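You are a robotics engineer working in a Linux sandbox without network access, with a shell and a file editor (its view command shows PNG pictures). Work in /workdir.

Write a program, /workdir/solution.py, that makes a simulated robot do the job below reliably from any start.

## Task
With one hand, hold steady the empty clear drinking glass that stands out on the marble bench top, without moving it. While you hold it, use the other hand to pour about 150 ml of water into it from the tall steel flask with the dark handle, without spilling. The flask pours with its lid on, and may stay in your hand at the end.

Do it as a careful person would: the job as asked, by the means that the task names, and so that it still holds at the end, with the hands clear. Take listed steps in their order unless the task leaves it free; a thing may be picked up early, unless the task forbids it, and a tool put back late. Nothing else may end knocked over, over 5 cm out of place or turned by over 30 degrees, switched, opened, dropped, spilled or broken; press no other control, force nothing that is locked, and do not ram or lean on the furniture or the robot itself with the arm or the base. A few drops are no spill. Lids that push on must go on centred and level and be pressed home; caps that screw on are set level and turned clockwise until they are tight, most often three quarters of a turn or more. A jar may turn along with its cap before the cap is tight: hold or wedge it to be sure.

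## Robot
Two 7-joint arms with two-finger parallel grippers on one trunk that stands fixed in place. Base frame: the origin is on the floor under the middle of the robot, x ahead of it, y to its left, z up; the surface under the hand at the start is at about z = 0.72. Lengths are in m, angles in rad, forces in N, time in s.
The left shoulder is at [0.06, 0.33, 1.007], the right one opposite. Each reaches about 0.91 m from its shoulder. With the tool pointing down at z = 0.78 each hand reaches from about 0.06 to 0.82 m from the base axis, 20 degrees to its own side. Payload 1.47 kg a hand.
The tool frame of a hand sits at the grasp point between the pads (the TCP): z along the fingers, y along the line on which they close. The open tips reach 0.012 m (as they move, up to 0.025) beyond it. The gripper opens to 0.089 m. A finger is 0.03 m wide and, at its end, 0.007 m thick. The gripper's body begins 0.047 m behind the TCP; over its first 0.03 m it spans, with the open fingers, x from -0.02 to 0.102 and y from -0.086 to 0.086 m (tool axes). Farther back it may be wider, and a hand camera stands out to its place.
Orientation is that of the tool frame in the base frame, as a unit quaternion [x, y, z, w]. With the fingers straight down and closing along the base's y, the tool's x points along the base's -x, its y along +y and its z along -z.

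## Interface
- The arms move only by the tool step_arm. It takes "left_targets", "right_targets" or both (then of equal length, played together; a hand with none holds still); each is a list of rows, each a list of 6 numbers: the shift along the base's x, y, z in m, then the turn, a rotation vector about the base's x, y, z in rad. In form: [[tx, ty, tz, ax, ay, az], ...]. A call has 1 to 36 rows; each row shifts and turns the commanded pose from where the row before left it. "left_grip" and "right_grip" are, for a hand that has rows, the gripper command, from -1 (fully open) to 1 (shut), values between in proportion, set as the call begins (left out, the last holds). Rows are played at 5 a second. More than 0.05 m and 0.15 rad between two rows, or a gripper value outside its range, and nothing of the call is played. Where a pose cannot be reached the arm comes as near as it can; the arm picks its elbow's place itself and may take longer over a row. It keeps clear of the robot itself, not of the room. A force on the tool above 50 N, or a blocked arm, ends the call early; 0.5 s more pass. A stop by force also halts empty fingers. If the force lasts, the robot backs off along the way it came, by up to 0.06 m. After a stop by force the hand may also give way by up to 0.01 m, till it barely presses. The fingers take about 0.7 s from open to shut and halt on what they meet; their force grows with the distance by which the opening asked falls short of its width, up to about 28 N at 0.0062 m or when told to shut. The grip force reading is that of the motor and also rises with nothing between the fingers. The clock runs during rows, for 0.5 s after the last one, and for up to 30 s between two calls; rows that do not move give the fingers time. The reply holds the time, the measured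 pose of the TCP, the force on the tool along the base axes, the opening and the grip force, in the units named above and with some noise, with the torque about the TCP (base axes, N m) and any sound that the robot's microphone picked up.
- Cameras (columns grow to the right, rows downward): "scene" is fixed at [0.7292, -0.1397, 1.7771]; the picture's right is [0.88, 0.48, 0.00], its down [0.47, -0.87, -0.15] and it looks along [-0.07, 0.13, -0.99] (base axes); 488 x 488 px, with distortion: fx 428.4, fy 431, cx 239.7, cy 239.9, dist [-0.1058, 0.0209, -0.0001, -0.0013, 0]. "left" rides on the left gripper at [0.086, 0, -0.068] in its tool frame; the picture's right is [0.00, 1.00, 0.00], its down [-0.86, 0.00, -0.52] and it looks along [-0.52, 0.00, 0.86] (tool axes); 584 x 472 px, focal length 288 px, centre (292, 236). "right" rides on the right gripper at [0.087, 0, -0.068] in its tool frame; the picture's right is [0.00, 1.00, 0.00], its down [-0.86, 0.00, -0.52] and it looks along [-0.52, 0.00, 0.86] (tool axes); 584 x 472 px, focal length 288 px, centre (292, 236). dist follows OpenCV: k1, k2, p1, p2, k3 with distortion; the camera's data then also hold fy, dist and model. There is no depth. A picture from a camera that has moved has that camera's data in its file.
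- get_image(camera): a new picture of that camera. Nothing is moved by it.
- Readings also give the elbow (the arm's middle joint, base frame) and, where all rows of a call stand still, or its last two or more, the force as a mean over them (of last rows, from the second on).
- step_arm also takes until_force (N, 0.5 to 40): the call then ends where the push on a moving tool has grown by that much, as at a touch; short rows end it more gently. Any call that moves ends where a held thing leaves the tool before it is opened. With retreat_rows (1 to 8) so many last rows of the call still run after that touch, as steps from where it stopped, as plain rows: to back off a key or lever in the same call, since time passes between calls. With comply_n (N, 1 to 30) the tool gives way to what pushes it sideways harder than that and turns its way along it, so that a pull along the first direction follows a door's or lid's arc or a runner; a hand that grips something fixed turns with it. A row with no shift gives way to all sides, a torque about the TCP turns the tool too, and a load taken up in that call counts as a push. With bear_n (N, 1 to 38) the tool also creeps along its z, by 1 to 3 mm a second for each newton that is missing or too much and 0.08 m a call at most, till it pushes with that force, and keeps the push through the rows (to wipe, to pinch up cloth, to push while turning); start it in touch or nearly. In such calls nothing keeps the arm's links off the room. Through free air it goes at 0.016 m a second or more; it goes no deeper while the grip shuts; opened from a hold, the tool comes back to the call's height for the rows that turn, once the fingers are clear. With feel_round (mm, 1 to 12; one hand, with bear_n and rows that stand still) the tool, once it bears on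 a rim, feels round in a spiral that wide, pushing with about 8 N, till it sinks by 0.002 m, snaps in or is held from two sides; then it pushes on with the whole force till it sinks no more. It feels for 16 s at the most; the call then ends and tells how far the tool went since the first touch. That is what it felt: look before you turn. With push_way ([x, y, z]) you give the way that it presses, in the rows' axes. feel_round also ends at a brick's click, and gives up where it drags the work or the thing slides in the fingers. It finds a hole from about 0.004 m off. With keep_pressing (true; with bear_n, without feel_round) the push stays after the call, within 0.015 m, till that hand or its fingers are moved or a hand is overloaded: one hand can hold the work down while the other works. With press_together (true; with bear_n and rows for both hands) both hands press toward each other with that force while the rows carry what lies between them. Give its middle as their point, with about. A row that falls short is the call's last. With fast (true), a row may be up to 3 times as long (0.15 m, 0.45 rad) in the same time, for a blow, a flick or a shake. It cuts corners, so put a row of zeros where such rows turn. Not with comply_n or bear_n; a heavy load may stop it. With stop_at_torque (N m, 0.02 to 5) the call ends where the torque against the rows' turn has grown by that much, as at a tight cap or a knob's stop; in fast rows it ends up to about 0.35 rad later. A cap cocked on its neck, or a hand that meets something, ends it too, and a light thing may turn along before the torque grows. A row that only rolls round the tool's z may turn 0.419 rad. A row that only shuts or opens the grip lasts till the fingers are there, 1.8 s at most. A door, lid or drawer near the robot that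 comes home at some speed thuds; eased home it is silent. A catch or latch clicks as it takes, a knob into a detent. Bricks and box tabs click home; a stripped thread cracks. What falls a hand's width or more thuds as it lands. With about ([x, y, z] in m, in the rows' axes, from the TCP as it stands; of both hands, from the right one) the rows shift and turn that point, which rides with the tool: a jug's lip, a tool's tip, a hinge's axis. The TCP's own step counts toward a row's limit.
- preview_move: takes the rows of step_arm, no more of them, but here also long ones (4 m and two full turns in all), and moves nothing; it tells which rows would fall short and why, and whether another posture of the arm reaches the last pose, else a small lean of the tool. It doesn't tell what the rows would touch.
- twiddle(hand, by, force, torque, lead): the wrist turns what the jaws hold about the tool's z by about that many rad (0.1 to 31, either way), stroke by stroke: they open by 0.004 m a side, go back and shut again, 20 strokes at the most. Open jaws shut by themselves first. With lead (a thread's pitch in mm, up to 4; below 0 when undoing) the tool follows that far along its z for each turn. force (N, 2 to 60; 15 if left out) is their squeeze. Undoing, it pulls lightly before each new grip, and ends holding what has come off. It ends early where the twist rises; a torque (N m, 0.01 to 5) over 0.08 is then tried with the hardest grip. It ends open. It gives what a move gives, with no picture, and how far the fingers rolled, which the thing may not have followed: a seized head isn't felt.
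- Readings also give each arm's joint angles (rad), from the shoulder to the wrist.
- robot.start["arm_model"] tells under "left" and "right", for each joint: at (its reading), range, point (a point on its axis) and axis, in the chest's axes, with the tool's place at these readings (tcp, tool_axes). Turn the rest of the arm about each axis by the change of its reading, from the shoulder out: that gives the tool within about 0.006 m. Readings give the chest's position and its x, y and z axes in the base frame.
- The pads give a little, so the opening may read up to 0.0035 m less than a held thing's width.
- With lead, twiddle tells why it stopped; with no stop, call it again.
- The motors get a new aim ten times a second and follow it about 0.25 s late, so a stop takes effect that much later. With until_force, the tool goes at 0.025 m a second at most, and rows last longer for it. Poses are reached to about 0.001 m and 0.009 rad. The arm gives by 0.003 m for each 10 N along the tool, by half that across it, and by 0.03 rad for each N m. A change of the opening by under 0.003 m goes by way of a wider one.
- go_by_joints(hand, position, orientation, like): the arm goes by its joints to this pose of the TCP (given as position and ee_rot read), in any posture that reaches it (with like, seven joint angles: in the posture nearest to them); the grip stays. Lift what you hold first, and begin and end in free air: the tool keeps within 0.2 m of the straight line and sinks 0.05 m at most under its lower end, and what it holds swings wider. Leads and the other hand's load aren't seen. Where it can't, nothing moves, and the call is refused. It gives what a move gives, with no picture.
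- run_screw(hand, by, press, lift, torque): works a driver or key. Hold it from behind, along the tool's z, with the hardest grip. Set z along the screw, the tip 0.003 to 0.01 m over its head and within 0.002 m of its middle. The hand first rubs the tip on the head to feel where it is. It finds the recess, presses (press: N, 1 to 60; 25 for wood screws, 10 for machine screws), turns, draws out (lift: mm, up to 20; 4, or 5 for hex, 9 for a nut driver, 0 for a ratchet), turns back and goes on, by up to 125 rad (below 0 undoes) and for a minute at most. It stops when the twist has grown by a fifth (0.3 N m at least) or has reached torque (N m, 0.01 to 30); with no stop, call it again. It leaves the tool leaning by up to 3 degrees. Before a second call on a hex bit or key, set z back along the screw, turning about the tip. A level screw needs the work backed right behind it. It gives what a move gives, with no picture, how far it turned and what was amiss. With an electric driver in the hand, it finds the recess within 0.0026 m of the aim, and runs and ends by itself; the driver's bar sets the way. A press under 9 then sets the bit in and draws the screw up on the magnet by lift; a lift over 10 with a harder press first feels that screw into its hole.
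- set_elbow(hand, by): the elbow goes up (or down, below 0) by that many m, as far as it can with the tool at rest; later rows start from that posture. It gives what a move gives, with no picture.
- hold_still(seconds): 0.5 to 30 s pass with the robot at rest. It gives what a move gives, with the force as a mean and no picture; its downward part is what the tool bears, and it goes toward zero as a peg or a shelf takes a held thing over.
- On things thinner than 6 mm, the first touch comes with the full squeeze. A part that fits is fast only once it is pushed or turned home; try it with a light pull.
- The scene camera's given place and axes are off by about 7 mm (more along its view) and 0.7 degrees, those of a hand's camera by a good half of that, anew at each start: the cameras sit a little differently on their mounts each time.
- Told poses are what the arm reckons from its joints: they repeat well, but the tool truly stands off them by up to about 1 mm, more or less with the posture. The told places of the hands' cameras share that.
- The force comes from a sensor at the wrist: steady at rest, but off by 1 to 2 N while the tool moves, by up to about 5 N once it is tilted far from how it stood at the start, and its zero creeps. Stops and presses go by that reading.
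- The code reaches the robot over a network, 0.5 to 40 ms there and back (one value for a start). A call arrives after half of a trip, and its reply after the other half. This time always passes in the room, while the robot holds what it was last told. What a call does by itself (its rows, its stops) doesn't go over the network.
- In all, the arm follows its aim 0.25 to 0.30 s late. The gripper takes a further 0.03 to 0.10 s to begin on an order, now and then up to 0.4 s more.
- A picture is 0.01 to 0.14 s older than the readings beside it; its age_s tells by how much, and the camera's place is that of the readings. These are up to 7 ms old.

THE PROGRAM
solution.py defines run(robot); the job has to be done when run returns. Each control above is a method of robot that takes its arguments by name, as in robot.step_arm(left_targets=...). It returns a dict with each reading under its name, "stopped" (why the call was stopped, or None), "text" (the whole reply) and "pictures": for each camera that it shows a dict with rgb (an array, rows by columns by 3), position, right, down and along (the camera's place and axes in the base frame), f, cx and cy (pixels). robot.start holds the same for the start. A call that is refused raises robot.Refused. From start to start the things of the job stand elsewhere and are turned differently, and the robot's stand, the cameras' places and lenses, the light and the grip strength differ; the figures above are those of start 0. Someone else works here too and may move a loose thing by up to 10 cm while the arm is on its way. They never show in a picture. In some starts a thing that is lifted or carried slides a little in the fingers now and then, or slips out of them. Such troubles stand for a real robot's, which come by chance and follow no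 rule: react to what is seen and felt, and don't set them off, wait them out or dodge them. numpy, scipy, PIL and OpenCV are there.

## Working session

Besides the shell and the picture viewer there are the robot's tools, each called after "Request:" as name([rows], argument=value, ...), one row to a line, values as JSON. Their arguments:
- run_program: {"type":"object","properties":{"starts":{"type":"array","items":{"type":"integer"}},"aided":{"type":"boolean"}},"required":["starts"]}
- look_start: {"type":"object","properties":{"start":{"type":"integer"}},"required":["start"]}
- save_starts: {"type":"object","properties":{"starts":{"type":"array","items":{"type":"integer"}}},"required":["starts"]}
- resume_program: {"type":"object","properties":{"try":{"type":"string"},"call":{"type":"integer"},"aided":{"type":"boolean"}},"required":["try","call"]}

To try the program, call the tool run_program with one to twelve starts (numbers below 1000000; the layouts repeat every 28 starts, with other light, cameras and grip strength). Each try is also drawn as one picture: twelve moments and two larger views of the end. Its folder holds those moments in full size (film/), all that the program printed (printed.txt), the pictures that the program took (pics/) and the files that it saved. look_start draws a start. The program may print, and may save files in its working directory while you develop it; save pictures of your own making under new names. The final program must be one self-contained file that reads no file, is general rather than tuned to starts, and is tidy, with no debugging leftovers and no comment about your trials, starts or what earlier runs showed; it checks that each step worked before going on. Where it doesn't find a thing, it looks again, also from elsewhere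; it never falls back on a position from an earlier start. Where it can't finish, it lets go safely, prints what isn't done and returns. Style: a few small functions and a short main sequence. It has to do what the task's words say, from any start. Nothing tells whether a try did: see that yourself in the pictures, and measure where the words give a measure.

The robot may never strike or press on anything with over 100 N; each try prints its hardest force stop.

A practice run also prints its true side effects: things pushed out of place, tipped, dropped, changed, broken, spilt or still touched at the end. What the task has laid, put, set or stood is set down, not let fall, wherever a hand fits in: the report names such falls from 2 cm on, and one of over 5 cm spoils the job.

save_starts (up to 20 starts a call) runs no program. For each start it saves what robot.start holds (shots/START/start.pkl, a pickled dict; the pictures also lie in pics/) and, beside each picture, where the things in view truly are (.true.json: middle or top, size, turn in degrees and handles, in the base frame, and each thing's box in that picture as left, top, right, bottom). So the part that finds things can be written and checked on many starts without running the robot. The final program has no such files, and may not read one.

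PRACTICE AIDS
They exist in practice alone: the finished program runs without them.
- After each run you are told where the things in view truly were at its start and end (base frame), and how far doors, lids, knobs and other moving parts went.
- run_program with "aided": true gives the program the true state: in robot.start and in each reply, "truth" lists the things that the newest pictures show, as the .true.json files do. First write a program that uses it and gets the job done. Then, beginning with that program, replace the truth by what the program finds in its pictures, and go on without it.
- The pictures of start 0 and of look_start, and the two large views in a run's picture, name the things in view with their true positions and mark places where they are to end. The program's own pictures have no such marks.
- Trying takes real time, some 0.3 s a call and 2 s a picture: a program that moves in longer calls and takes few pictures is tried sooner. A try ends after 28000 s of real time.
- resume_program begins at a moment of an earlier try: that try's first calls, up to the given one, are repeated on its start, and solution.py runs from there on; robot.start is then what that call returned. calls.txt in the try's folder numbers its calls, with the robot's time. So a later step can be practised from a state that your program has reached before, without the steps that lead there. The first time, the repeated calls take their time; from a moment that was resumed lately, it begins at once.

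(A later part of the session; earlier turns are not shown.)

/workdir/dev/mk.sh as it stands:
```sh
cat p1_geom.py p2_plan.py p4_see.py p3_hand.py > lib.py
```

```bash
cd /workdir/dev; cat p2_plan.py; cat p3_hand.py
```

```text
# ---------------------------------------------------------------- planning

FRONT_EDGE, MIDDLE = np.array([-0.052, 0.0, 0.0]), np.array([0.0, 0.0, 0.15])
CARRY_TILT = 20 * DEG  # tipped this far, the flask hangs firmly in the fingers
FIRST_TILT, LAST_TILT = 55 * DEG, 95 * DEG  # the range of tilts with the spout over the glass
TRAVEL_Z = 1.14  # joint moves begin and end this high, over everything on the bench
TRAY_HALF = np.array([0.16, 0.125])
HANDY_YAW, HANDY_SPOT = -105 * DEG, np.array([0.58, -0.26])  # round here the flask is easy to fetch

Station = namedtuple("Station", "ease grasp posture balls way")  # the left hand's hold, and the heading of the spout
Fetch = namedtuple("Fetch", "ease hand grasp posture station")
Shift = namedtuple("Shift", "ease hand grasp posture target sweep")


def handle_grasp(side, height, pitch=0.0):
    """The tool in the flask's frame, coming from one side with a finger through the loop."""
    return backed(frame(tool_axes(side * 90 * DEG, pitch), [BAR_X, 0, height]), 0.013 + 0.02 * pitch)


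def glass_grasp(yaw):
    """The tool in the glass's frame; its camera hangs below it and sees the water from the side."""
    return backed(frame(tool_axes(yaw, 25 * DEG, camera_up=False), [0, 0, 0.093]), 0.010)


POUR_GRASP = handle_grasp(1, 0.198)
TURN_GRASPS = [(hand, handle_grasp(side, 0.225, pitch * DEG)) for pitch in (0, 15)
               for hand, side in (("right", -1), ("right", 1), ("left", -1), ("left", 1))]


def approach(pose):
    """The way to a grasp: high up, a far look, a near look, the grasp itself."""
    far = shifted(backed(pose, 0.14), 0.06 * UP)
    return [shifted(far, (TRAVEL_Z - far[2, 3]) * UP), far, backed(pose, 0.075), pose]


def lifting(flask):
    """Poses of the flask as it is leant on its front edge and then raised."""
    leaning = tipped(flask, CARRY_TILT / 2, FRONT_EDGE)
    return densify([flask, leaning], angle=0.09) + [shifted(tipped(leaning, CARRY_TILT / 2, MIDDLE), 0.04 * UP)]


def landing(flask):
    """Poses of the flask as it is lowered onto its front edge and then stood up."""
    leaning = [tipped(flask, part * CARRY_TILT, FRONT_EDGE) for part in np.linspace(1, 0, 5)]
    return [shifted(leaning[0], 0.04 * UP)] + leaning


def pouring(glass, way, tilt):
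    """Pose of the flask with its spout just over the glass and pointing along the heading `way`."""
    R = turn(UP * (way + np.pi)) @ turn([0, -tilt, 0])
    height = GLASS_HEIGHT + 0.021 + 0.1 * max(0, 72 * DEG - tilt)
    return frame(R, glass[:3, 3] + height * UP - 0.009 * heading(way) - R @ SPOUT)


def waiting(glass, way):
    """Pose of the flask beside the glass, before and after pouring."""
    return shifted(pouring(glass, way, 40 * DEG), 0.03 * UP - 0.11 * heading(way))


def swung(A, B, sweep=None):
    """Poses of the flask from A to B, turning by `sweep` about the vertical and never leaning sideways."""
    sweep = wrapped(yaw_of(B) - yaw_of(A)) if sweep is None else sweep
    tilt = tilt_of(B) - tilt_of(A)
    a, b = placed(A, MIDDLE), placed(B, MIDDLE)
    poses = []
    for part in np.linspace(0, 1, int(max(np.linalg.norm(b - a) / 0.05, abs(sweep) / 0.17, abs(tilt) / 0.17)) + 2):
        R = turn(UP * sweep * part) @ A[:3, :3] @ turn([0, -tilt * part, 0])
        poses.append(frame(R, a + (b - a) * part - R @ MIDDLE))
    return poses


def carry(arm, ways, flasks, grasp, things, ease=1.0):
    """Arm.follow for a hand that takes the flask through these poses."""
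    if not len(ways.ease):
        return ways
    balls = np.array([placed_balls(flask, FLASK_BALLS) for flask in flasks])
    stretch = max(np.linalg.norm((placed(flask, MIDDLE) - arm.points[0])[:2]) for flask in flasks)
    ease = min(ease, ball_gap(balls, things).min() / 0.02, max(0.2, (0.9 - stretch) / 0.05))
    return arm.follow(ways, [flask @ grasp for flask in flasks], things, balls, ease)


def reach(arm, ways, poses, things, handled):
    """Arm.follow for an empty hand near a thing that stands still."""
    return arm.follow(ways, densify(poses, step=0.06), things, repeat(handled))


def best_of(plans):
    """The first plan that is easy enough, else the easiest, else None."""
    best = None
    for plan in plans:
        if best is None or plan.ease > best.ease:
            best = plan
            if best.ease >= GOOD_EASE:
                break
    return best


def plan_stations(left, glass):
    """Stations at the glass, in the order of preference."""
    holds, stations = {}, []
    for yaw in range(-60, 16, 15):
        poses = approach(glass @ glass_grasp(yaw * DEG))
        holds[yaw] = reach(left, left.ways_at(poses[0]), poses, (), placed_balls(glass, GLASS_BALLS))
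    for way, yaw in ((90, -15), (105, -15), (75, -30), (90, -30), (105, 0), (90, 0), (75, -15), (120, 0),
                     (60, -45), (105, 15), (75, -45), (60, -30), (120, 15), (45, -60)):
        ways = holds[yaw]
        if len(ways.ease):
            balls = left.balls(ways.last)
            elbow_out = balls[:, 2:6, 1].mean(1)
            k = left.handiest(ways.first, ways.ease.clip(0, GOOD_EASE) + 0.5 * (elbow_out - elbow_out.max()))
            stations.append(Station(ways.ease[k], glass_grasp(yaw * DEG), ways.first[k], balls[k], way * DEG))
    return sorted(stations, key=lambda station: -min(station.ease, GOOD_EASE))


def plan_pickup(arm, flask, grasp, things):
    """Ways from high above the handle to the lifted flask."""
    poses = approach(flask @ grasp)
    ways = reach(arm, arm.ways_at(poses[0]), poses, things, placed_balls(flask, FLASK_BALLS))
    return carry(arm, ways, lifting(flask), grasp, things)


def plan_pours(right, ways, flask, grasp, glass, stations, things):
    """Plans for taking the lifted flask to each station and tipping it there."""
    for station in stations if len(ways.ease) else ():
        tipping = [waiting(glass, station.way)] + [pouring(glass, station.way, t) for t in (FIRST_TILT, LAST_TILT)]
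        beside = carry(right, ways, swung(flask, tipping[0]), grasp, things)
        poured = carry(right, beside, densify(tipping), grasp, station.balls, station.ease)
        if len(poured.ease):
            k = right.handiest(poured.first, poured.ease)
            yield Fetch(poured.ease[k], "right", grasp, poured.first[k], station)


def plan_fetch(right, flask, glass, stations, things):
    ways = plan_pickup(right, flask, POUR_GRASP, things)
    return best_of(plan_pours(right, ways, lifting(flask)[-1], POUR_GRASP, glass, stations, things))


def free_places(flask, tray):
    """Poses in which the flask could be stood on the bench, clear of the tray; the nearest first."""
    spots = [(x, y) for x in (0.42, 0.5, 0.58, 0.66, 0.74) for y in (-0.12, -0.2, -0.28, -0.36, -0.44)
             if np.linalg.norm((np.abs((x, y) - tray) - TRAY_HALF).clip(0)) > BODY_RADIUS + 0.025]
    places = [standing(x, y, yaw * DEG) for x, y in spots for yaw in range(-180, 180, 15)]
    return sorted(places, key=lambda place: abs(wrapped(yaw_of(place) - yaw_of(flask)))
                  + 2 * np.linalg.norm(place[:3, 3] - flask[:3, 3]))


def plan_landings(arm, ways, flask, grasp, target, things):
    """Plans for standing the lifted flask at the target and leaving it."""
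    sinking, least = landing(target), wrapped(yaw_of(target) - yaw_of(flask))
    for sweep in (least, least - np.copysign(2 * np.pi, least)):
        if abs(sweep) < 220 * DEG:
            landed = carry(arm, ways, swung(flask, sinking[0], sweep) + sinking[1:], grasp, things)
            gone = reach(arm, landed, approach(target @ grasp)[::-1], things, placed_balls(target, FLASK_BALLS))
            if len(gone.ease):
                k = arm.handiest(gone.first, gone.ease)
                yield Shift(gone.ease[k], arm.name, grasp, gone.first[k], target, sweep)


def plan_shift(arms, flask, glass, stations, things, tray):
    """A shift after which the right hand can fetch the flask, or failing that one that helps toward it."""
    pickups = [(arms[hand], grasp, plan_pickup(arms[hand], flask, grasp, things[hand])) for hand, grasp in TURN_GRASPS]

    def shift_to(target):
        return best_of(shift for arm, grasp, ways in pickups if len(ways.ease)
                       for shift in plan_landings(arm, ways, lifting(flask)[-1], grasp, target, things[arm.name]))

    def with_fetch(shifts):
        best = 0
        for shift in filter(None, shifts):
            fetch = shift.ease > best and plan_fetch(arms["right"], shift.target, glass, stations[:8], things["right"])
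            if fetch:
                best = max(best, min(shift.ease, fetch.ease))
                yield shift._replace(ease=min(shift.ease, fetch.ease) + 0.15)

    def away(pose):
        return abs(wrapped(yaw_of(pose) - HANDY_YAW)) + 4 * np.linalg.norm(pose[:2, 3] - HANDY_SPOT)

    places = free_places(flask, tray)
    handy = [place for place in places if abs(wrapped(yaw_of(place) - HANDY_YAW)) < 95 * DEG]
    better = sorted((place for place in places if away(place) < away(flask) - 0.3), key=away)
    return (best_of(with_fetch(map(shift_to, handy)))
            or next((shift for shift in map(shift_to, better) if shift and shift.ease > 0.15), None))


# ---------------------------------------------------------------- the robot

FULL_OPENING = 0.089
PARKED = {"left": np.array([0.0, -0.45, -0.5, 2.03, -0.21, 1.52, -2.37]),
          "right": np.array([0.2, -0.6, -0.5, 2.05, -0.26, 1.58, -2.37])}


class Rig:
    """The robot, its newest readings and its two hands."""

    def __init__(self, robot):
        self.robot, self.readings = robot, robot.start
        self.hands = {name: Hand(self, name) for name in ("left", "right")}
        self.left, self.right = self.hands.values()
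        self.arms = {name: hand.arm for name, hand in self.hands.items()}

    def call(self, control, **arguments):
        """Use a control; True unless it was stopped early."""
        try:
            self.readings = getattr(self.robot, control)(**arguments)
        except self.robot.Refused as refusal:
            raise Trouble(f"{control} was refused: {refusal}") from None
        for hand in self.hands.values():
            hand.arm.posture = hand.reading("joint angles")
        return not self.readings["stopped"]

    def other(self, hand):
        return self.left if hand is self.right else self.right


class Hand:
    def __init__(self, rig, name):
        self.rig, self.name, self.arm = rig, name, Arm(rig.robot.start, name)
        self.aim = self.pose()

    def reading(self, key):
        return np.array(self.rig.readings[f"{self.name}_{key}"])

    def pose(self):
        return frame(Rotation.from_quat(self.reading("ee_rot")).as_matrix(), self.reading("position"))

    def balls(self):
        return self.arm.balls(self.arm.posture[None])[0]

    def move(self, poses, step=0.02, angle=0.08, **options):
        """Take the tool through the poses; False if a touch or a loss stopped it on the way."""
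        poses = densify([self.aim, *poses], step, angle)
        rows = [np.concatenate(difference(A, B)).tolist() for A, B in zip(poses, poses[1:])]
        for first in range(0, len(rows), 36):
            if not self.rig.call("step_arm", **{f"{self.name}_targets": rows[first:first + 36]}, **options):
                self.aim = self.pose()
                return False
        self.aim = poses[-1]
        if not near(self.pose(), self.aim, 0.015, 0.1):
            self.aim = self.pose()
            raise Trouble(f"the {self.name} hand fell short of its aim")
        return True

    def open_to(self, opening):
        grip = 1 - 2 * opening / FULL_OPENING
        self.rig.call("step_arm", **{f"{self.name}_targets": [[0] * 6] * 3, f"{self.name}_grip": grip})

    def travel(self, goal, things):
        """Bring the empty hand to a posture by its joints, well round the things; False if it isn't reached."""
        things, part = np.vstack([things + (0, 0, 0, 0.05), self.rig.other(self).balls()]), 1.0
        for _ in range(12):
            route = self.arm.route(goal, things)
            if route is None:
                break
            leg = route[max(1, int(part * self.arm.plain_stretch(route)))]
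            places, axes = self.arm.forward(leg[None])[:2]
            try:
                free = self.rig.call("go_by_joints", hand=self.name, position=places[0].tolist(), like=leg.tolist(),
                                     orientation=Rotation.from_matrix(axes[0]).as_quat().tolist())
            except Trouble:
                part = self.arm.chance.uniform(0.2, 0.7)
                continue
            self.aim, part = frame(axes[0], places[0]) if free else self.pose(), 1.0
            if not free:
                raise Trouble(f"the {self.name} arm met something")
            if np.allclose(leg, goal):
                if np.abs(self.arm.posture - goal).max() < 0.25:
                    return True
                break
        self.arm.missed.append(goal)
        return False

    def park(self, things):
        parked = self.arm.forward(PARKED[self.name][None])[0][0]
        if np.linalg.norm(self.pose()[:3, 3] - parked) > 0.05:
            self.travel(PARKED[self.name], things)
```

```bash
cd /workdir/dev; cat p4_see.py; cat a1.py
```

```text
# ---------------------------------------------------------------- pictures

def blurred(image, sigma):
    return cv2.GaussianBlur(image, (0, 0), sigma)


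def sampled(image, pixels):
    return cv2.remap(image, pixels.astype(np.float32), None, cv2.INTER_LINEAR)


class View:
    """A picture, its camera, and the strength and direction of the edges in it."""

    def __init__(self, picture, pose=None):
        axes = np.column_stack([picture["right"], picture["down"], picture["along"]])
        self.pose = frame(axes, picture["position"]) if pose is None else pose
        self.focal = np.array([picture["f"], picture.get("fy", picture["f"])])
        self.centre = np.array([picture["cx"], picture["cy"]]) - 0.5
        self.dist = picture.get("dist", np.zeros(5))
        self.shade = blurred(np.log(np.asarray(picture["rgb"], np.float32) + 12), 0.8)
        down, right = np.gradient(self.shade, axis=(0, 1))
        strength = np.sqrt((right ** 2 + down ** 2).sum(2)) + 1e-6
        doubled = np.dstack([(right ** 2 - down ** 2).sum(2), (2 * right * down).sum(2)])
        self.edges = doubled / (strength * (blurred(strength, 4) + 0.02))[..., None]

    def project(self, points):
        local = (points - self.pose[:3, 3]) @ self.pose[:3, :3]
        x, y = np.moveaxis(local[..., :2] / local[..., 2:].clip(0.01), -1, 0).clip(-1.5, 1.5)
        k1, k2, p1, p2, k3 = self.dist
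        r = x * x + y * y
        radial = 1 + r * (k1 + r * (k2 + r * k3))
        return self.centre + self.focal * np.stack([x * radial + 2 * p1 * x * y + p2 * (r + 2 * x * x),
                                                    y * radial + 2 * p2 * x * y + p1 * (r + 2 * y * y)], -1)

    def eye(self, thing):
        return placed(np.linalg.inv(thing), self.pose[:3, 3])

    def shows(self, points):
        pixels = self.project(points)
        return ((pixels > 2) & (pixels < np.array(self.shade.shape[1::-1]) - 3)).all(-1)

    def ignore(self, balls):
        """Wipe the edges that belong to these things."""
        for ball in balls:
            depth = (ball[:3] - self.pose[:3, 3]) @ self.pose[:3, 2]
            if depth > 2 * ball[3]:
                cv2.circle(self.edges, self.project(ball[:3]).astype(int).tolist(), int(self.focal[0] * ball[3] / depth), 0, -1)

    def matches(self, outlines, edges):
        """How well each outline (m, n, 2, 3) runs along the edges: about 1 if it does, 0 if not."""
        pixels = self.project(outlines)
        x, y = np.moveaxis(pixels[:, :, 1] - pixels[:, :, 0], -1, 0)
        found, length = sampled(edges, pixels.mean(2)), np.hypot(x, y) + 1e-6
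        return ((found[..., 0] * (y * y - x * x) - found[..., 1] * 2 * x * y) / length).sum(1) / length.sum(1)


def fit(view, outline, pose, spans, pivot=np.zeros(3)):
    """The pose near the given one in which the outline best matches the picture, and that match.

    `spans` bounds the shift along and the turn about each of the outline's own axes.
    """
    chance, spans = np.random.default_rng(0), np.asarray(spans, float)
    moves = chance.uniform(-spans, spans, (3000, 6))
    for sigma in (4, 3, 2.2, 1.6, 1.2, 1, 0.8, 0.8):
        R = Rotation.from_rotvec(moves[:, 3:]).as_matrix()
        origins, R = placed(pose, moves[:, :3] + pivot - R @ pivot), pose[:3, :3] @ R
        edges = blurred(view.edges, sigma)
        matches = np.concatenate([view.matches(outline @ R[k:k + 250, None].swapaxes(2, 3) + origins[k:k + 250, None, None], edges)
                                  for k in range(0, len(moves), 250)])
        best = np.argsort(0.08 * ((moves / (spans + 1e-9)) ** 2).sum(1) - matches)[:30]
        parent, ahead, behind = moves[chance.choice(best, (3, 470))]
        children = parent + 0.5 * (ahead - behind) + chance.normal(0, 0.004 * sigma * spans, parent.shape)
        moves = np.vstack([moves[best], children.clip(-spans, spans)])
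    return frame(R[best[0]], origins[best[0]]), matches[best[0]]


def locate(view, outline_from, pose, spans, pivot=np.zeros(3)):
    """Fit a thing's outline widely, then closely with the edges that it shows where it was found."""
    for part in (1, 0.2):
        outline = outline_from(view.eye(pose))
        outline = outline[view.shows(placed(pose, outline[:, 0]))]
        if len(outline) < 30:
            return pose, 0.0
        pose, match = fit(view, outline, pose, part * np.array(spans), pivot)
    return pose, match


# ---------------------------------------------------------------- outlines

def pieces(corners, length):
    """A line through the corners as short pieces (n, 2, 3)."""
    corners = np.asarray(corners, float)
    points = np.vstack([np.linspace(a, b, int(np.linalg.norm(b - a) / length) + 1, endpoint=False)
                        for a, b in zip(corners, corners[1:])] + [corners[-1]])
    return np.stack([points[:-1], points[1:]], 1)


def ring(radius, z, count):
    return pieces([radius * heading(angle) + z * UP for angle in np.linspace(0, 2 * np.pi, count + 1)], radius)


def sides(eye, low, high):
    """The edges that a cone between two rings (radius, z) shows to the eye."""
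    grazing = (low[0] + (high[0] - low[0]) * (eye[2] - low[1]) / (high[1] - low[1])) / np.hypot(*eye[:2])
    return [pieces([radius * heading(np.arctan2(eye[1], eye[0]) + side * np.arccos(grazing)) + z * UP for radius, z in (low, high)], 0.004)
            for side in (-1, 1) if grazing < 1]


PAD = np.vstack([pieces(line, 0.0007) for line in (
    [(0.015, 0.046, 0.0108), (0.015, 0.0515, 0.0108), (0.015, 0.0515, -0.005)],
    [(0.015, 0.0525, -0.007), (0.015, 0.0525, -0.025)],
    [(0.012, 0.0445, 0.0113), (-0.0148, 0.0445, 0.0113), (-0.0148, 0.0445, -0.024)])])
OPEN_FINGERS = np.vstack([PAD, PAD * (1, -1, 1)])
HANDLE = np.vstack([pieces([(x, 0, z) for x, z in line], 0.003) for line in (
    [(0.06, 0.282), (0.093, 0.278), (0.099, 0.274), (0.103, 0.265), (0.105, 0.2), (0.105, 0.153), (0.101, 0.1495), (0.06, 0.151)],
    [(0.061, 0.159), (0.097, 0.159), (0.0965, 0.2), (0.094, 0.2635), (0.061, 0.2675), (0.061, 0.159)])])
LID = np.vstack([ring(LID_RADIUS, LID_TOP, 36), ring(0.033, LID_TOP, 12)])
RIM = ring(RIM_RADIUS - 0.001, GLASS_HEIGHT, 48)


def glass_outline(eye):
    return np.vstack([RIM, ring(FOOT_RADIUS - 0.001, GLASS_FLOOR, 24), *sides(eye, (FOOT_RADIUS, 0), (RIM_RADIUS, GLASS_HEIGHT))])


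def flask_outline(eye):
    """The edges of the flask that can be seen from a point in its own frame."""
    faces_eye = np.cross(HANDLE[:, 1] - HANDLE[:, 0], eye - HANDLE[:, 0])[:, 1] < 0
    handle = HANDLE + np.where(faces_eye, -0.0105, 0.0125)[:, None, None] * (0, np.sign(eye[1]), 0)
    outline = np.vstack([handle, *(ring(LID_RADIUS, z, 72) for z in (LID_TOP, 0.2925, 0.2365)),
                         *sides(eye, (BODY_RADIUS, 0.12), (LID_RADIUS, LID_TOP))])
    x, y, z = np.moveaxis(outline[:, :1] + unit(eye - outline[:, :1]) * np.arange(0.004, 0.17, 0.003)[:, None], -1, 0)
    body = (np.hypot(x, y) < BODY_RADIUS - 0.001) & (z < LID_TOP - 0.001)
    loop = (np.abs(y) < 0.01) & (x > 0) & (x < 0.102) & (z > 0.152) & (z < 0.276) & ((x < 0.06) | (x > 0.098) | (z > 0.269))
    return outline[~(body | loop).any(1)]


# ---------------------------------------------------------------- finding things

def camera_mount(picture, tool):
    """Where a hand's camera sits on the tool, told by the outline of the open fingers."""
    view = View(picture)
    seen, match = fit(view, OPEN_FINGERS, tool, [0.016, 0.01, 0.02, 0, 0, 0])
    return np.linalg.inv(seen if match > 1.2 else tool) @ view.pose


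def likely_spots(view, outline, z):
    """The spots on the bench at which an outline that is alike from all sides matches best."""
    spots = np.stack(np.meshgrid(np.arange(0.3, 0.98, 0.004), np.arange(-0.55, 0.33, 0.004), z), -1)[:, :, 0]
    edges = blurred(view.edges, 1.5)
    matches = np.array([view.matches(outline + row[:, None, None], edges) for row in spots])
    peaks = matches == ndimage.maximum_filter(matches, 9)
    return spots[peaks][np.argsort(-matches[peaks])[:3]]


def handle_yaw(view, spot):
    """The heading in which the dark handle and spout stand out from a flask at this spot."""
    dark = [(x, y, 0.275) for x in (0.08, 0.088, 0.096) for y in (-0.006, 0, 0.006)] + [(-0.067, y, 0.288) for y in (-0.006, 0, 0.006)]
    beside = [(x, y, 0.278) for x, y in ((0.09, -0.022), (0.09, 0.022), (0.115, 0))]
    yaws, grey = np.arange(-180, 180, 3) * DEG, view.shade.mean(2)
    dark, beside = (sampled(grey - grey.mean(), view.project(np.array([placed(standing(*spot[:2], yaw), points) for yaw in yaws]))).mean(1)
                    for points in (dark, beside))
    return yaws[np.argmax(0.5 * beside - dark)]


def search_flask(view):
    return max((locate(view, flask_outline, standing(*spot[:2], handle_yaw(view, spot)), [0.006, 0.006, 0, 0, 0, 0.35])
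                for spot in likely_spots(view, LID, BENCH_Z)), key=lambda found: found[1])


def search_glass(view):
    return max((locate(view, glass_outline, frame(np.eye(3), spot), [0.004, 0.004, 0, 0, 0, 0])
                for spot in likely_spots(view, RIM, TRAY_Z)), key=lambda found: found[1])


class Gauge:
    """Reads the water in the glass as the height up to which it looks unlike the empty glass."""

    HEIGHTS = np.arange(GLASS_FLOOR, 0.105, 0.0005)
    WALL = 0.002

    def __init__(self, view, glass):
        self.eye, self.empty = view.eye(glass), view.shade
        facing = np.arctan2(self.eye[1], self.eye[0])
        self.radii = FOOT_RADIUS - self.WALL + (RIM_RADIUS - FOOT_RADIUS) * self.HEIGHTS / GLASS_HEIGHT
        # The upper border of the water is its far edge below the eye and its near edge above it.
        edges = np.array([[np.sign(z - self.eye[2] + 1e-9) * radius * heading(facing + angle) + z * UP
                           for angle in np.linspace(-0.7, 0.7, 50)] for radius, z in zip(self.radii, self.HEIGHTS)])
        self.pixels = view.project(placed(glass, edges))

    def millilitres(self, view):
        shade = view.shade - np.median(view.shade - self.empty, axis=(0, 1))
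        darkest, brightest = (spread(self.empty, np.ones((3, 3))) for spread in (cv2.erode, cv2.dilate))
        unlike = np.maximum(darkest - shade, shade - brightest).clip(0).mean(2).astype(np.float32)
        self.profile = np.median(sampled(unlike, self.pixels), axis=1)
        changed = self.profile > 0.012
        level = np.argmax(np.r_[0, np.cumsum(np.where(changed, 1, -0.1))])
        self.level = GLASS_FLOOR + level * 0.0005
        return 1e6 * np.pi * 0.0005 * (self.radii[:level] ** 2).sum()

import pickle
np.set_printoptions(precision=3, suppress=True, linewidth=200)
LOG = []
import builtins
VERBOSE = []
def print(*a):
    line = ' '.join(map(str, a)); VERBOSE.append(line)
    if any(w in line for w in ('MOVED', 'TROUBLE', 'STOP', 'sound', 'MISSED', 'SLID')): builtins.print(line[:170])
def fs(F): return f'({F[0,3]:.3f},{F[1,3]:.3f},{F[2,3]:.3f},y{yaw_of(F)/DEG:.0f},t{tilt_of(F)/DEG:.0f})'

class Scene:
    def __init__(self, rig):
        self.rig = rig
        self.flask = self.glass = self.holder = None
        self.take(rig.robot.start['truth'])
        self.tray = self.glass[:2, 3] + (0.011, 0.007)
    def take(self, truth):
        T = {t['name']: t for t in truth}
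        if 'steel flask' in T and T['steel flask']['tilt'] < 2:
            f = T['steel flask']; y = f['yaw'] * DEG
            xy = T['flask lid']['centre'][:2] if 'flask lid' in T else (np.array(f['centre']) - 0.016 * heading(y))[:2]
            self.flask = standing(*xy, y)
        if 'drinking glass' in T:
            self.glass = standing(*T['drinking glass']['centre'][:2], 0, 0.724)
        return T
    def see(self, camera, tag, **extra):
        r = self.rig.robot.get_image(camera=camera)
        T = self.take(r['truth'])
        LOG.append(dict(tag=tag, camera=camera, picture=r['pictures'][camera], truth=T, flask=self.flask, glass=self.glass,
                        readings={k: v for k, v in self.rig.readings.items() if k not in ('pictures', 'truth')}, **extra))
        f, g = T.get('steel flask'), T.get('drinking glass')
        off = ''
        if f and self.holder:
            E = self.holder[0].pose() @ np.linalg.inv(self.holder[1])
            off = f"inhand {np.round(1000 * E[:3, :3].T @ (f['centre'] - placed(E, [0.016, 0, 0.146])))} dtilt {f['tilt'] - tilt_of(E) / DEG:.1f}"
        print(f"  [{self.rig.readings['clock']:.0f}] {camera} {tag}: flask", f and (f['centre'], f['yaw'], f['tilt']), 'glass', g and (g['centre'][:2], g['tilt']), off)
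        return T
    def balls(self):
        return np.vstack([placed_balls(self.flask, FLASK_BALLS), placed_balls(self.glass, GLASS_BALLS)])

def feel(hand, tag, grasp=None):
    hand.rig.call('hold_still', seconds=0.6)
    print(f"  [{hand.rig.readings['clock']:.0f}] {tag} F {hand.reading('mean force')} M {hand.reading('moment')} w {hand.reading('width')} {hand.reading('grip_force')}",
)

def take_flask(rig, hand, scene, grasp, posture):
    planned = scene.flask
    if not hand.travel(posture, scene.balls()):
        print('MISSED', posture, hand.arm.posture); return False
    hand.open_to(0.034)
    scene.see('scene', 'flask entry')
    for k in (1, 2, 3):
        if not near(scene.flask, planned, 0.025, 12 * DEG):
            print('FLASK MOVED', fs(planned), fs(scene.flask), 'before', k)
            hand.move(approach(planned @ grasp)[:k][::-1])
            return False
        if not hand.move([approach(scene.flask @ grasp)[k]], **({'step': 0.01, 'until_force': 6} if k == 3 else {})): print('STOP', rig.readings['stopped'])
        scene.see(hand.name, f'flask {k}', grasp=grasp)
    hand.open_to(0)
    feel(hand, 'shut', grasp); scene.holder = (hand, grasp)
    scene.see(hand.name, 'held', grasp=grasp)
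    if not hand.move([f @ grasp for f in lifting(scene.flask)], step=0.01, angle=0.04): print('STOP', rig.readings['stopped'])
    feel(hand, 'lifted', grasp)
    scene.see(hand.name, 'held', grasp=grasp)
    return True

def put_flask(rig, hand, scene, grasp, target, sweep=None):
    sinking = landing(target)
    if not hand.move([f @ grasp for f in swung(hand.aim @ np.linalg.inv(grasp), sinking[0], sweep)]): print('STOP', rig.readings['stopped'])
    feel(hand, 'over target', grasp)
    scene.see(hand.name, 'held', grasp=grasp)
    touched = not hand.move([shifted(sinking[1], -0.02 * UP) @ grasp], step=0.004, until_force=4)
    drop = (hand.aim @ np.linalg.inv(grasp))[2, 3] - sinking[1][2, 3]
    feel(hand, f'touch {touched} {drop:.4f}', grasp)
    hand.move([shifted(f, drop * UP) @ grasp for f in sinking[2:]], step=0.01, angle=0.04)
    feel(hand, 'stood', grasp); scene.holder = None
    hand.open_to(0.034)
    way = approach(hand.aim)[::-1]
    hand.move(way[1:3])
    scene.see(hand.name, 'flask 1', grasp=grasp)
    hand.move(way[3:])
    print('put', fs(target), fs(scene.flask))

def fetch_flask(rig, scene):
    for _ in range(6):
        stations = plan_stations(rig.left.arm, scene.glass)
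        glass = placed_balls(scene.glass, GLASS_BALLS)
        parked = {name: arm.balls(PARKED[name][None])[0] for name, arm in rig.arms.items()}
        things = {"left": np.vstack([glass, parked["right"]]), "right": np.vstack([glass, parked["left"]])}
        fetch = plan_fetch(rig.right.arm, scene.flask, scene.glass, stations, things["right"])
        shift = None if fetch and fetch.ease > 0.3 else plan_shift(rig.arms, scene.flask, scene.glass, stations, things, scene.tray)
        if shift and (not fetch or shift.ease > fetch.ease + 0.25):
            print('turn', shift.hand, f'{shift.ease - 0.15:.2f}', fs(scene.flask), fs(shift.target), round(shift.sweep / DEG))
            hand = rig.hands[shift.hand]
            rig.other(hand).park(scene.balls())
            if take_flask(rig, hand, scene, shift.grasp, shift.posture):
                put_flask(rig, hand, scene, shift.grasp, shift.target, shift.sweep)
        elif fetch:
            print('fetch', f'{fetch.ease:.2f}', fs(scene.flask), round(fetch.station.way / DEG), fetch.posture)
            rig.left.park(scene.balls())
            if take_flask(rig, rig.right, scene, POUR_GRASP, fetch.posture):
                return fetch.station
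        else:
            raise Trouble('no plan')
    raise Trouble('too many')

def run(robot):
    rig = Rig(robot); scene = Scene(rig); right, left = rig.right, rig.left; G = POUR_GRASP
    print('start', fs(scene.flask), fs(scene.glass))
    call = rig.call
    def loud(control, **kw):
        ok = call(control, **kw)
        odd = [l for l in rig.readings['text'].split('\n') if not l.startswith(('left_', 'right_', 'clock', 'chest', 'truth'))]
        if not ok or any(w in rig.readings['text'] for w in ('sound', 'leant', 'reach', 'slid', 'slip')): print('  !!', control, (rig.readings['stopped'] or '')[:90], [o[:200] for o in odd[1:4] if not o.startswith('stopped')])
        return ok
    rig.call = loud
    try:
        glass0 = scene.glass
        station = fetch_flask(rig, scene); home = scene.flask
        held = lambda: right.aim @ np.linalg.inv(G)
        for k in range(5):
            if k or not near(scene.glass, glass0, 0.02, 1):
                if not near(scene.glass, glass0, 0.02, 1): print('GLASS MOVED', fs(glass0), fs(scene.glass))
                glass0 = scene.glass
                plan = best_of(plan_pours(right.arm, right.arm.way_on(), held(), G, scene.glass, plan_stations(left.arm, scene.glass), np.vstack([left.balls(), placed_balls(scene.glass, GLASS_BALLS)])))
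                if not plan: raise Trouble('no restation')
                station = plan.station
            print('station', round(station.ease, 2), round(station.way / DEG), round(np.arctan2(station.grasp[1, 2], station.grasp[0, 2]) / DEG))
            if not right.move([f @ G for f in swung(held(), waiting(scene.glass, station.way))]): print('STOP', rig.readings['stopped'])
            feel(right, 'waiting', G); scene.see('right', 'held', grasp=G)
            left.open_to(FULL_OPENING)
            if not left.travel(station.posture, np.vstack([placed_balls(held(), FLASK_BALLS), placed_balls(scene.glass, GLASS_BALLS)])):
                print('MISSED', station.posture, left.arm.posture); continue
            scene.see('scene', 'glass entry')
            for j in (1, 2, 3):
                if not near(scene.glass, glass0, 0.02, 1):
                    left.move(approach(glass0 @ station.grasp)[:j][::-1]); print('GLASS MOVED before', j)
                    break
                left.move([approach(scene.glass @ station.grasp)[j]], **({'step': 0.01, 'until_force': 5} if j == 3 else {}))
                scene.see('left', f'glass {j}')
            else:
                break
        left.open_to(0.0623); feel(left, 'glass held'); scene.see('left', 'glass held')
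        glass = scene.glass
        right.move([pouring(glass, station.way, FIRST_TILT) @ G], step=0.01, angle=0.05)
        feel(right, 'first', G); scene.see('right', 'held', grasp=G); scene.see('left', 'pour', tilt=55)
        last = 55
        for tilt in (70, 78, 81, 82.5, 84, 85, 86):
            right.move([pouring(glass, station.way, t * DEG) @ G for t in np.linspace(last, tilt, 3)], step=0.01, angle=0.02); last = tilt
            if tilt > 80:
                if tilt in (82.5, 85): scene.see('left', 'flow', tilt=tilt)
                rig.call('hold_still', seconds=1.5)
            feel(right, f'tilt {tilt}', G); scene.see('left', 'pour', tilt=tilt)
        scene.see('right', 'held', grasp=G)
        right.move([f @ G for f in (pouring(glass, station.way, 72 * DEG), pouring(glass, station.way, FIRST_TILT), waiting(glass, station.way))], step=0.01, angle=0.06)
        feel(right, 'back', G); scene.see('left', 'full')
        left.open_to(FULL_OPENING); way = approach(left.aim)[::-1]; left.move(way[1:3]); scene.see('left', 'after'); left.move(way[3:])
        left.park(np.vstack([placed_balls(held(), FLASK_BALLS), placed_balls(scene.glass, GLASS_BALLS)]))
        things = np.vstack([left.balls(), placed_balls(scene.glass, GLASS_BALLS)])
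        plan = best_of(p for t in [home] + free_places(held(), scene.tray) for p in plan_landings(right.arm, right.arm.way_on(), held(), G, t, things))
        if plan: put_flask(rig, right, scene, G, plan.target, plan.sweep)
    except Trouble as e:
        print('TROUBLE', e); print(rig.readings['text'])
    finally:
        open('verbose.txt', 'w').write('\n'.join(VERBOSE))
        pickle.dump(LOG, open('log.pkl', 'wb'))
```

```bash
cd /workdir/dev; cat data.py prep.py f10.py f9.py f5.py f6.py f7.py; ls ../runs; ls ../runs/013_*|head -30
```

```text
import pickle,glob,json,numpy as np,cv2
from PIL import Image
def logs(pat='013_*'):
    for f in sorted(glob.glob(f'/workdir/runs/{pat}/log.pkl')):
        d=f.split('/')[-2]
        yield d,pickle.load(open(f,'rb'))
def startpic(d,cam):
    import cam as C
    return C.load(f'/workdir/runs/{d}/pics/000_{cam}.png')
def sheet(ims,cols,sc=1.0,out='/tmp/m.png',labels=None):
    ims=[np.ascontiguousarray(i) for i in ims]
    ims=[cv2.resize(i,None,fx=sc,fy=sc,interpolation=cv2.INTER_AREA if sc<1 else cv2.INTER_CUBIC) for i in ims]
    h=max(i.shape[0] for i in ims);w=max(i.shape[1] for i in ims)
    M=np.zeros((h*((len(ims)+cols-1)//cols),w*cols,3),np.uint8)
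    for k,i in enumerate(ims):
        if labels: cv2.putText(i,str(labels[k]),(3,12),0,0.42,(255,60,60))
        M[h*(k//cols):h*(k//cols)+i.shape[0],w*(k%cols):w*(k%cols)+i.shape[1]]=i
    Image.fromarray(M).save(out)
from data import *
from lib import *
import os
def tool(r,h): return frame(Rotation.from_quat(r[h+'_ee_rot']).as_matrix(),r[h+'_position'])
def mounts(d):
    f=f'/workdir/runs/{d}/mounts.pkl'
    if not os.path.exists(f):
        out={}
        for h in('left','right'):
            p=startpic(d,h); R=np.diag([-1.,1,-1])
            out[h]=camera_mount(p,frame(R,p['position']-R@(0.0866,0,-0.0679)))
        pickle.dump(out,open(f,'wb'))
    return pickle.load(open(f,'rb'))
def entries(tags,pat='01[013]_*'):
    for d,L in logs(pat):
        M=mounts(d)
        for i,e in enumerate(L):
            if tags(e):
                h=e['camera']; e['name']=f"{d[:3]}_{d.split('start')[1]}#{i} {e['tag']} {h}"; e['run']=d
                if h!='scene': e['tool']=tool(e['readings'],h); e['pose']=e['tool']@M[h]
                else: e['pose']=None
                yield e
from prep import *
import sys
np.set_printoptions(precision=0, suppress=True, linewidth=200)
rows=[]
for d,_ in logs('01[013]_*'):
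    E=list(entries(lambda e:e['camera']=='left' and e['tag'] in('pour','flow','full'),d))
    if not E or d=='013_start39': continue
    v0=View(E[0]['picture'],E[0]['pose']); G,m=locate(v0,glass_outline,E[0]['glass'],[0.005,0.005,0.003,0,0,0])
    g=Gauge(v0,G); V=[];F=[];P=[]
    f0=E[0]['readings']['right_mean force'][2]
    for e in E[1:]:
        V.append(g.millilitres(View(e['picture'],E[0]['pose']))); P.append(g.profile)
        if e['tag']=='pour': F.append((e['readings']['right_mean force'][2]-f0)*102)
    print(d[:3],d[9:].ljust(2),f'z{(G[2,3]-0.724)*1000:+.1f} m{m:.2f}',np.array(V),'W',np.array(F))
    rows.append(np.repeat(np.clip(np.array(P).T[::-1]/0.05*255,0,255),6,1).astype(np.uint8))
print([e.get('tilt') for e in E[1:]])
sheet([cv2.cvtColor(np.pad(r,((0,2),(0,8)),constant_values=90),cv2.COLOR_GRAY2RGB) for r in rows],10,2)
from prep import *
import sys
def unrolled(v,G):
    eye=v.eye(G); z=np.arange(0.12,0,-0.0005)[:,None,None]; ang=np.arctan2(eye[1],eye[0])+np.linspace(-0.9,0.9,60)
    d=np.stack([np.cos(ang),np.sin(ang),0*ang],-1)[None]
    return sampled(v.shade,v.project(placed(G,(FOOT_RADIUS+0.057*z)*d+z*UP)))
if __name__=='__main__':
  rows=[]
  for pat in sys.argv[1:]:
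    E=list(entries(lambda e:e['camera']=='left' and e['tag'] in('pour','flow','full') and e.get('tilt',99)>=78,pat))
    v0=View(E[0]['picture'],E[0]['pose']); G,m=locate(v0,glass_outline,E[0]['glass'],[0.005,0.005,0.003,0,0,0])
    ref=unrolled(v0,G); row=[]
    for e in E:
        u=unrolled(View(e['picture'],E[0]['pose']),G)
        a=np.clip((u-2.8)/2.5*255,0,255).astype(np.uint8); d=np.clip(np.abs(u-ref)*600,0,255).astype(np.uint8)
        im=np.ascontiguousarray(np.hstack([a,d])); cv2.putText(im,f"{e['tag']} {e.get('tilt','')}",(0,10),0,0.35,(255,0,0))
        for k in range(0,240,20): im[k,:4]=(0,255,0)
        row.append(im)
    rows.append(np.hstack(row))
  sheet(rows,1,1.4,labels=None)
from prep import *
import sys,time
np.set_printoptions(precision=1, suppress=True, linewidth=200)
rng=np.random.default_rng(1)
def draw(e,v,P,of):
    im=(255*(e['picture']['rgb']/255.)**0.7).astype(np.uint8)
    o=of(placed(np.linalg.inv(P),v.pose[:3,3]))
    for a,b in v.project(placed(P,o))[::2]: cv2.line(im,tuple(np.round(a).astype(int)),tuple(np.round(b).astype(int)),(255,0,0))
    return im
if __name__=='__main__':
  key=sys.argv[1]; of={'flask':flask_outline,'glass':glass_outline}[key]
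  R={};W=[]
  for e in entries(lambda e:e['tag'] in(key+' 1',key+' 2',key+' 3','glass held' if key=='glass' else ''),'013_*'):
    v=View(e['picture'],e['pose']); F=e[key]
    far=e['tag'].endswith('1'); s=0.03 if far else 0.012; a=(0.25 if far else 0.1)*(key=='flask')
    P0=F@standing(*rng.uniform(-0.6*s,0.6*s,2),rng.uniform(-0.6*a,0.6*a),0)
    t=time.time();P,m=locate(v,of,P0,[s,s,0.002,0,0,a],np.array([0.05,0,0])); t=time.time()-t
    if key=='flask': d=placed(np.linalg.inv(F)@P,[BAR_X,0,0])-[BAR_X,0,0]; d[1]*=np.sign(placed(np.linalg.inv(F),v.pose[:3,3])[1])
    else: z=unit(e['tool'][:3,2]*(1,1,0)); d=P[:3,3]-F[:3,3]; d=np.array([d@z,d@np.cross(UP,z),d[2]])
    r=np.r_[d*1000,wrapped(yaw_of(P)-yaw_of(F))/DEG,m*10]
    R.setdefault(e['tag'],[]).append(r); W.append((np.hypot(*d[:2]),e['name'],r,draw(e,v,P,of)))
  for k,r in R.items(): r=np.array(r); print(k,len(r),'mean',r.mean(0),'std',r.std(0),'min match',r[:,4].min())
  W.sort(key=lambda w:-w[0]); print(t)
  for w in W[:8]: print(w[1],w[2])
  sheet([w[3] for w in W[:6]],3,0.9,labels=[w[1] for w in W[:6]],out=f'/tmp/{key}.png')
from prep import *
from t2 import layout
from f5 import draw
import sys,time
np.set_printoptions(precision=2, suppress=True, linewidth=200)
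key=sys.argv[1]; W=[]
def cases():
    for n in range(40):
        st,F,G=layout(n); arms=[Arm(st,h) for h in('left','right')]
        yield dict(name=str(n),picture=st['pictures']['scene'],flask=F,glass=G,readings=st)
    yield from entries(lambda e:e['camera']=='scene' and e['tag']=='flask entry','013_*')
st0=layout(0)[0]; arms={h:Arm(st0,h) for h in('left','right')}
for e in cases():
    v=View(e['picture']); F=e[key]; t=time.time()
    for h,a in arms.items(): v.ignore(a.balls(np.array([e['readings'][h+'_joint angles']]))[0])
    if key=='glass': v.ignore(placed_balls(e['flask'],FLASK_BALLS))
    f={'flask':search_flask,'glass':search_glass}[key]
    P,m=f(v); t=time.time()-t
    im=draw(e,v,P,{'flask':flask_outline,'glass':glass_outline}[key])
    v.ignore(placed_balls(F,{'flask':FLASK_BALLS,'glass':GLASS_BALLS}[key])+(0,0,0,0.015)); P2,m2=f(v)
    W.append((m,e['name'],im,np.linalg.norm(P[:2,3]-F[:2,3])*1000,wrapped(yaw_of(P)-yaw_of(F))/DEG,m2,draw(e,v,P2,{'flask':flask_outline,'glass':glass_outline}[key])))
W.sort(key=lambda w:w[0])
print(key,t); print('lowest',[(w[1],round(w[0],2),round(w[3]),round(w[4])) for w in W[:8]]); print('err',sorted(round(w[3]) for w in W)[-6:],'yaw',sorted(round(abs(w[4])) for w in W)[-8:])
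V=sorted(W,key=lambda w:-w[5]); print('false',[(w[1],round(w[5],2)) for w in V[:8]])
sheet([w[2] for w in W[:3]]+[w[6] for w in V[:3]],3,1.0,labels=[w[1] for w in W[:3]+V[:3]],out=f'/tmp/{key}.png')
from prep import *
from f5 import draw
import sys,time
np.set_printoptions(precision=1, suppress=True, linewidth=200)
W=[]
for e in entries(lambda e:e['tag']=='held',sys.argv[1]):
    v=View(e['picture'],e['pose']); g=e['grasp']; P0=e['tool']@np.linalg.inv(g); T=e['truth']
    if 'steel flask' not in T: continue
    t=time.time()
    pivot=np.array([BAR_X,0,g[2,3]+0.015])
    P,m=locate(v,flask_outline,P0@frame(np.eye(3),[0,0,-0.015]),[0.003,0.012,0.035,0.15,0.06,0.03],pivot); t=time.time()-t
    R=P0[:3,:3].T
    c=R@(placed(P,[0.016,0,0.146])-T['steel flask']['centre'])*1000
    l=R@(placed(P,[0,0,0.292])-T['flask lid']['centre'])*1000 if 'flask lid' in T else np.zeros(3)
    off=R@(T['steel flask']['centre']-placed(P0,[0.016,0,0.146]))*1000
    W.append((np.linalg.norm(l),e['name'],off,c,l,m,rotvec(R@P[:3,:3])/DEG,draw(e,v,P,flask_outline)))
print(len(W),t,'centre',np.mean([w[3] for w in W],0),np.std([w[3] for w in W],0),'lid',np.mean([w[4] for w in W],0),np.std([w[4] for w in W],0),'match',np.sort([w[5] for w in W])[:5]*10)
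W.sort(key=lambda w:-w[0])
for w in W[:8]: print(w[1],'off',w[2],'c',w[3],'l',w[4],round(w[5],2),w[6])
sheet([w[7] for w in W[:6]],3,0.9,labels=[w[1] for w in W[:6]],out=sys.argv[2])
003_start0
004_start0
005_start0
006_start0
007_start0
008_start0
009_start0
010_start1
010_start2
011_start12
011_start19
011_start21
011_start27
011_start3
011_start4
011_start5
011_start6
011_start8
011_start9
012_start19
012_start3
013_start31
013_start35
013_start38
013_start39
013_start41
013_start42
013_start43
013_start44
013_start45
013_start46
013_start47
013_start48
../runs/013_start31:
calls.txt
film
film.png
log.pkl
mounts.pkl
pics
printed.txt
solution.py
verbose.txt

../runs/013_start35:
calls.txt
film
film.png
log.pkl
mounts.pkl
pics
printed.txt
solution.py
verbose.txt

../runs/013_start38:
calls.txt
film
film.png
log.pkl
mounts.pkl
pics
printed.txt
```

```bash
cd /workdir/dev; export OMP_NUM_THREADS=1 OPENBLAS_NUM_THREADS=1; sh mk.sh; time python f9.py 013_start31 013_start41 013_start44 011_start5 && cp /tmp/m.png /tmp/u.png; cat ../runs/013_start31/printed.txt | head -40
```

```text
MISSED [-0.836  0.214  0.24   2.203 -1.2   -1.201  0.647] [ 0.398  0.45  -1.152  2.157 -1.002 -1.548  0.871]Traceback (most recent call last):
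  File "/workdir/dev/f9.py", line 11, in <module>
    v0=View(E[0]['picture'],E[0]['pose']); G,m=locate(v0,glass_outline,E[0]['glass'],[0.005,0.005,0.003,0,0,0])
            ~^^^
IndexError: list index out of range

real	0m1.718s
user	0m1.540s
sys	0m0.163s
```

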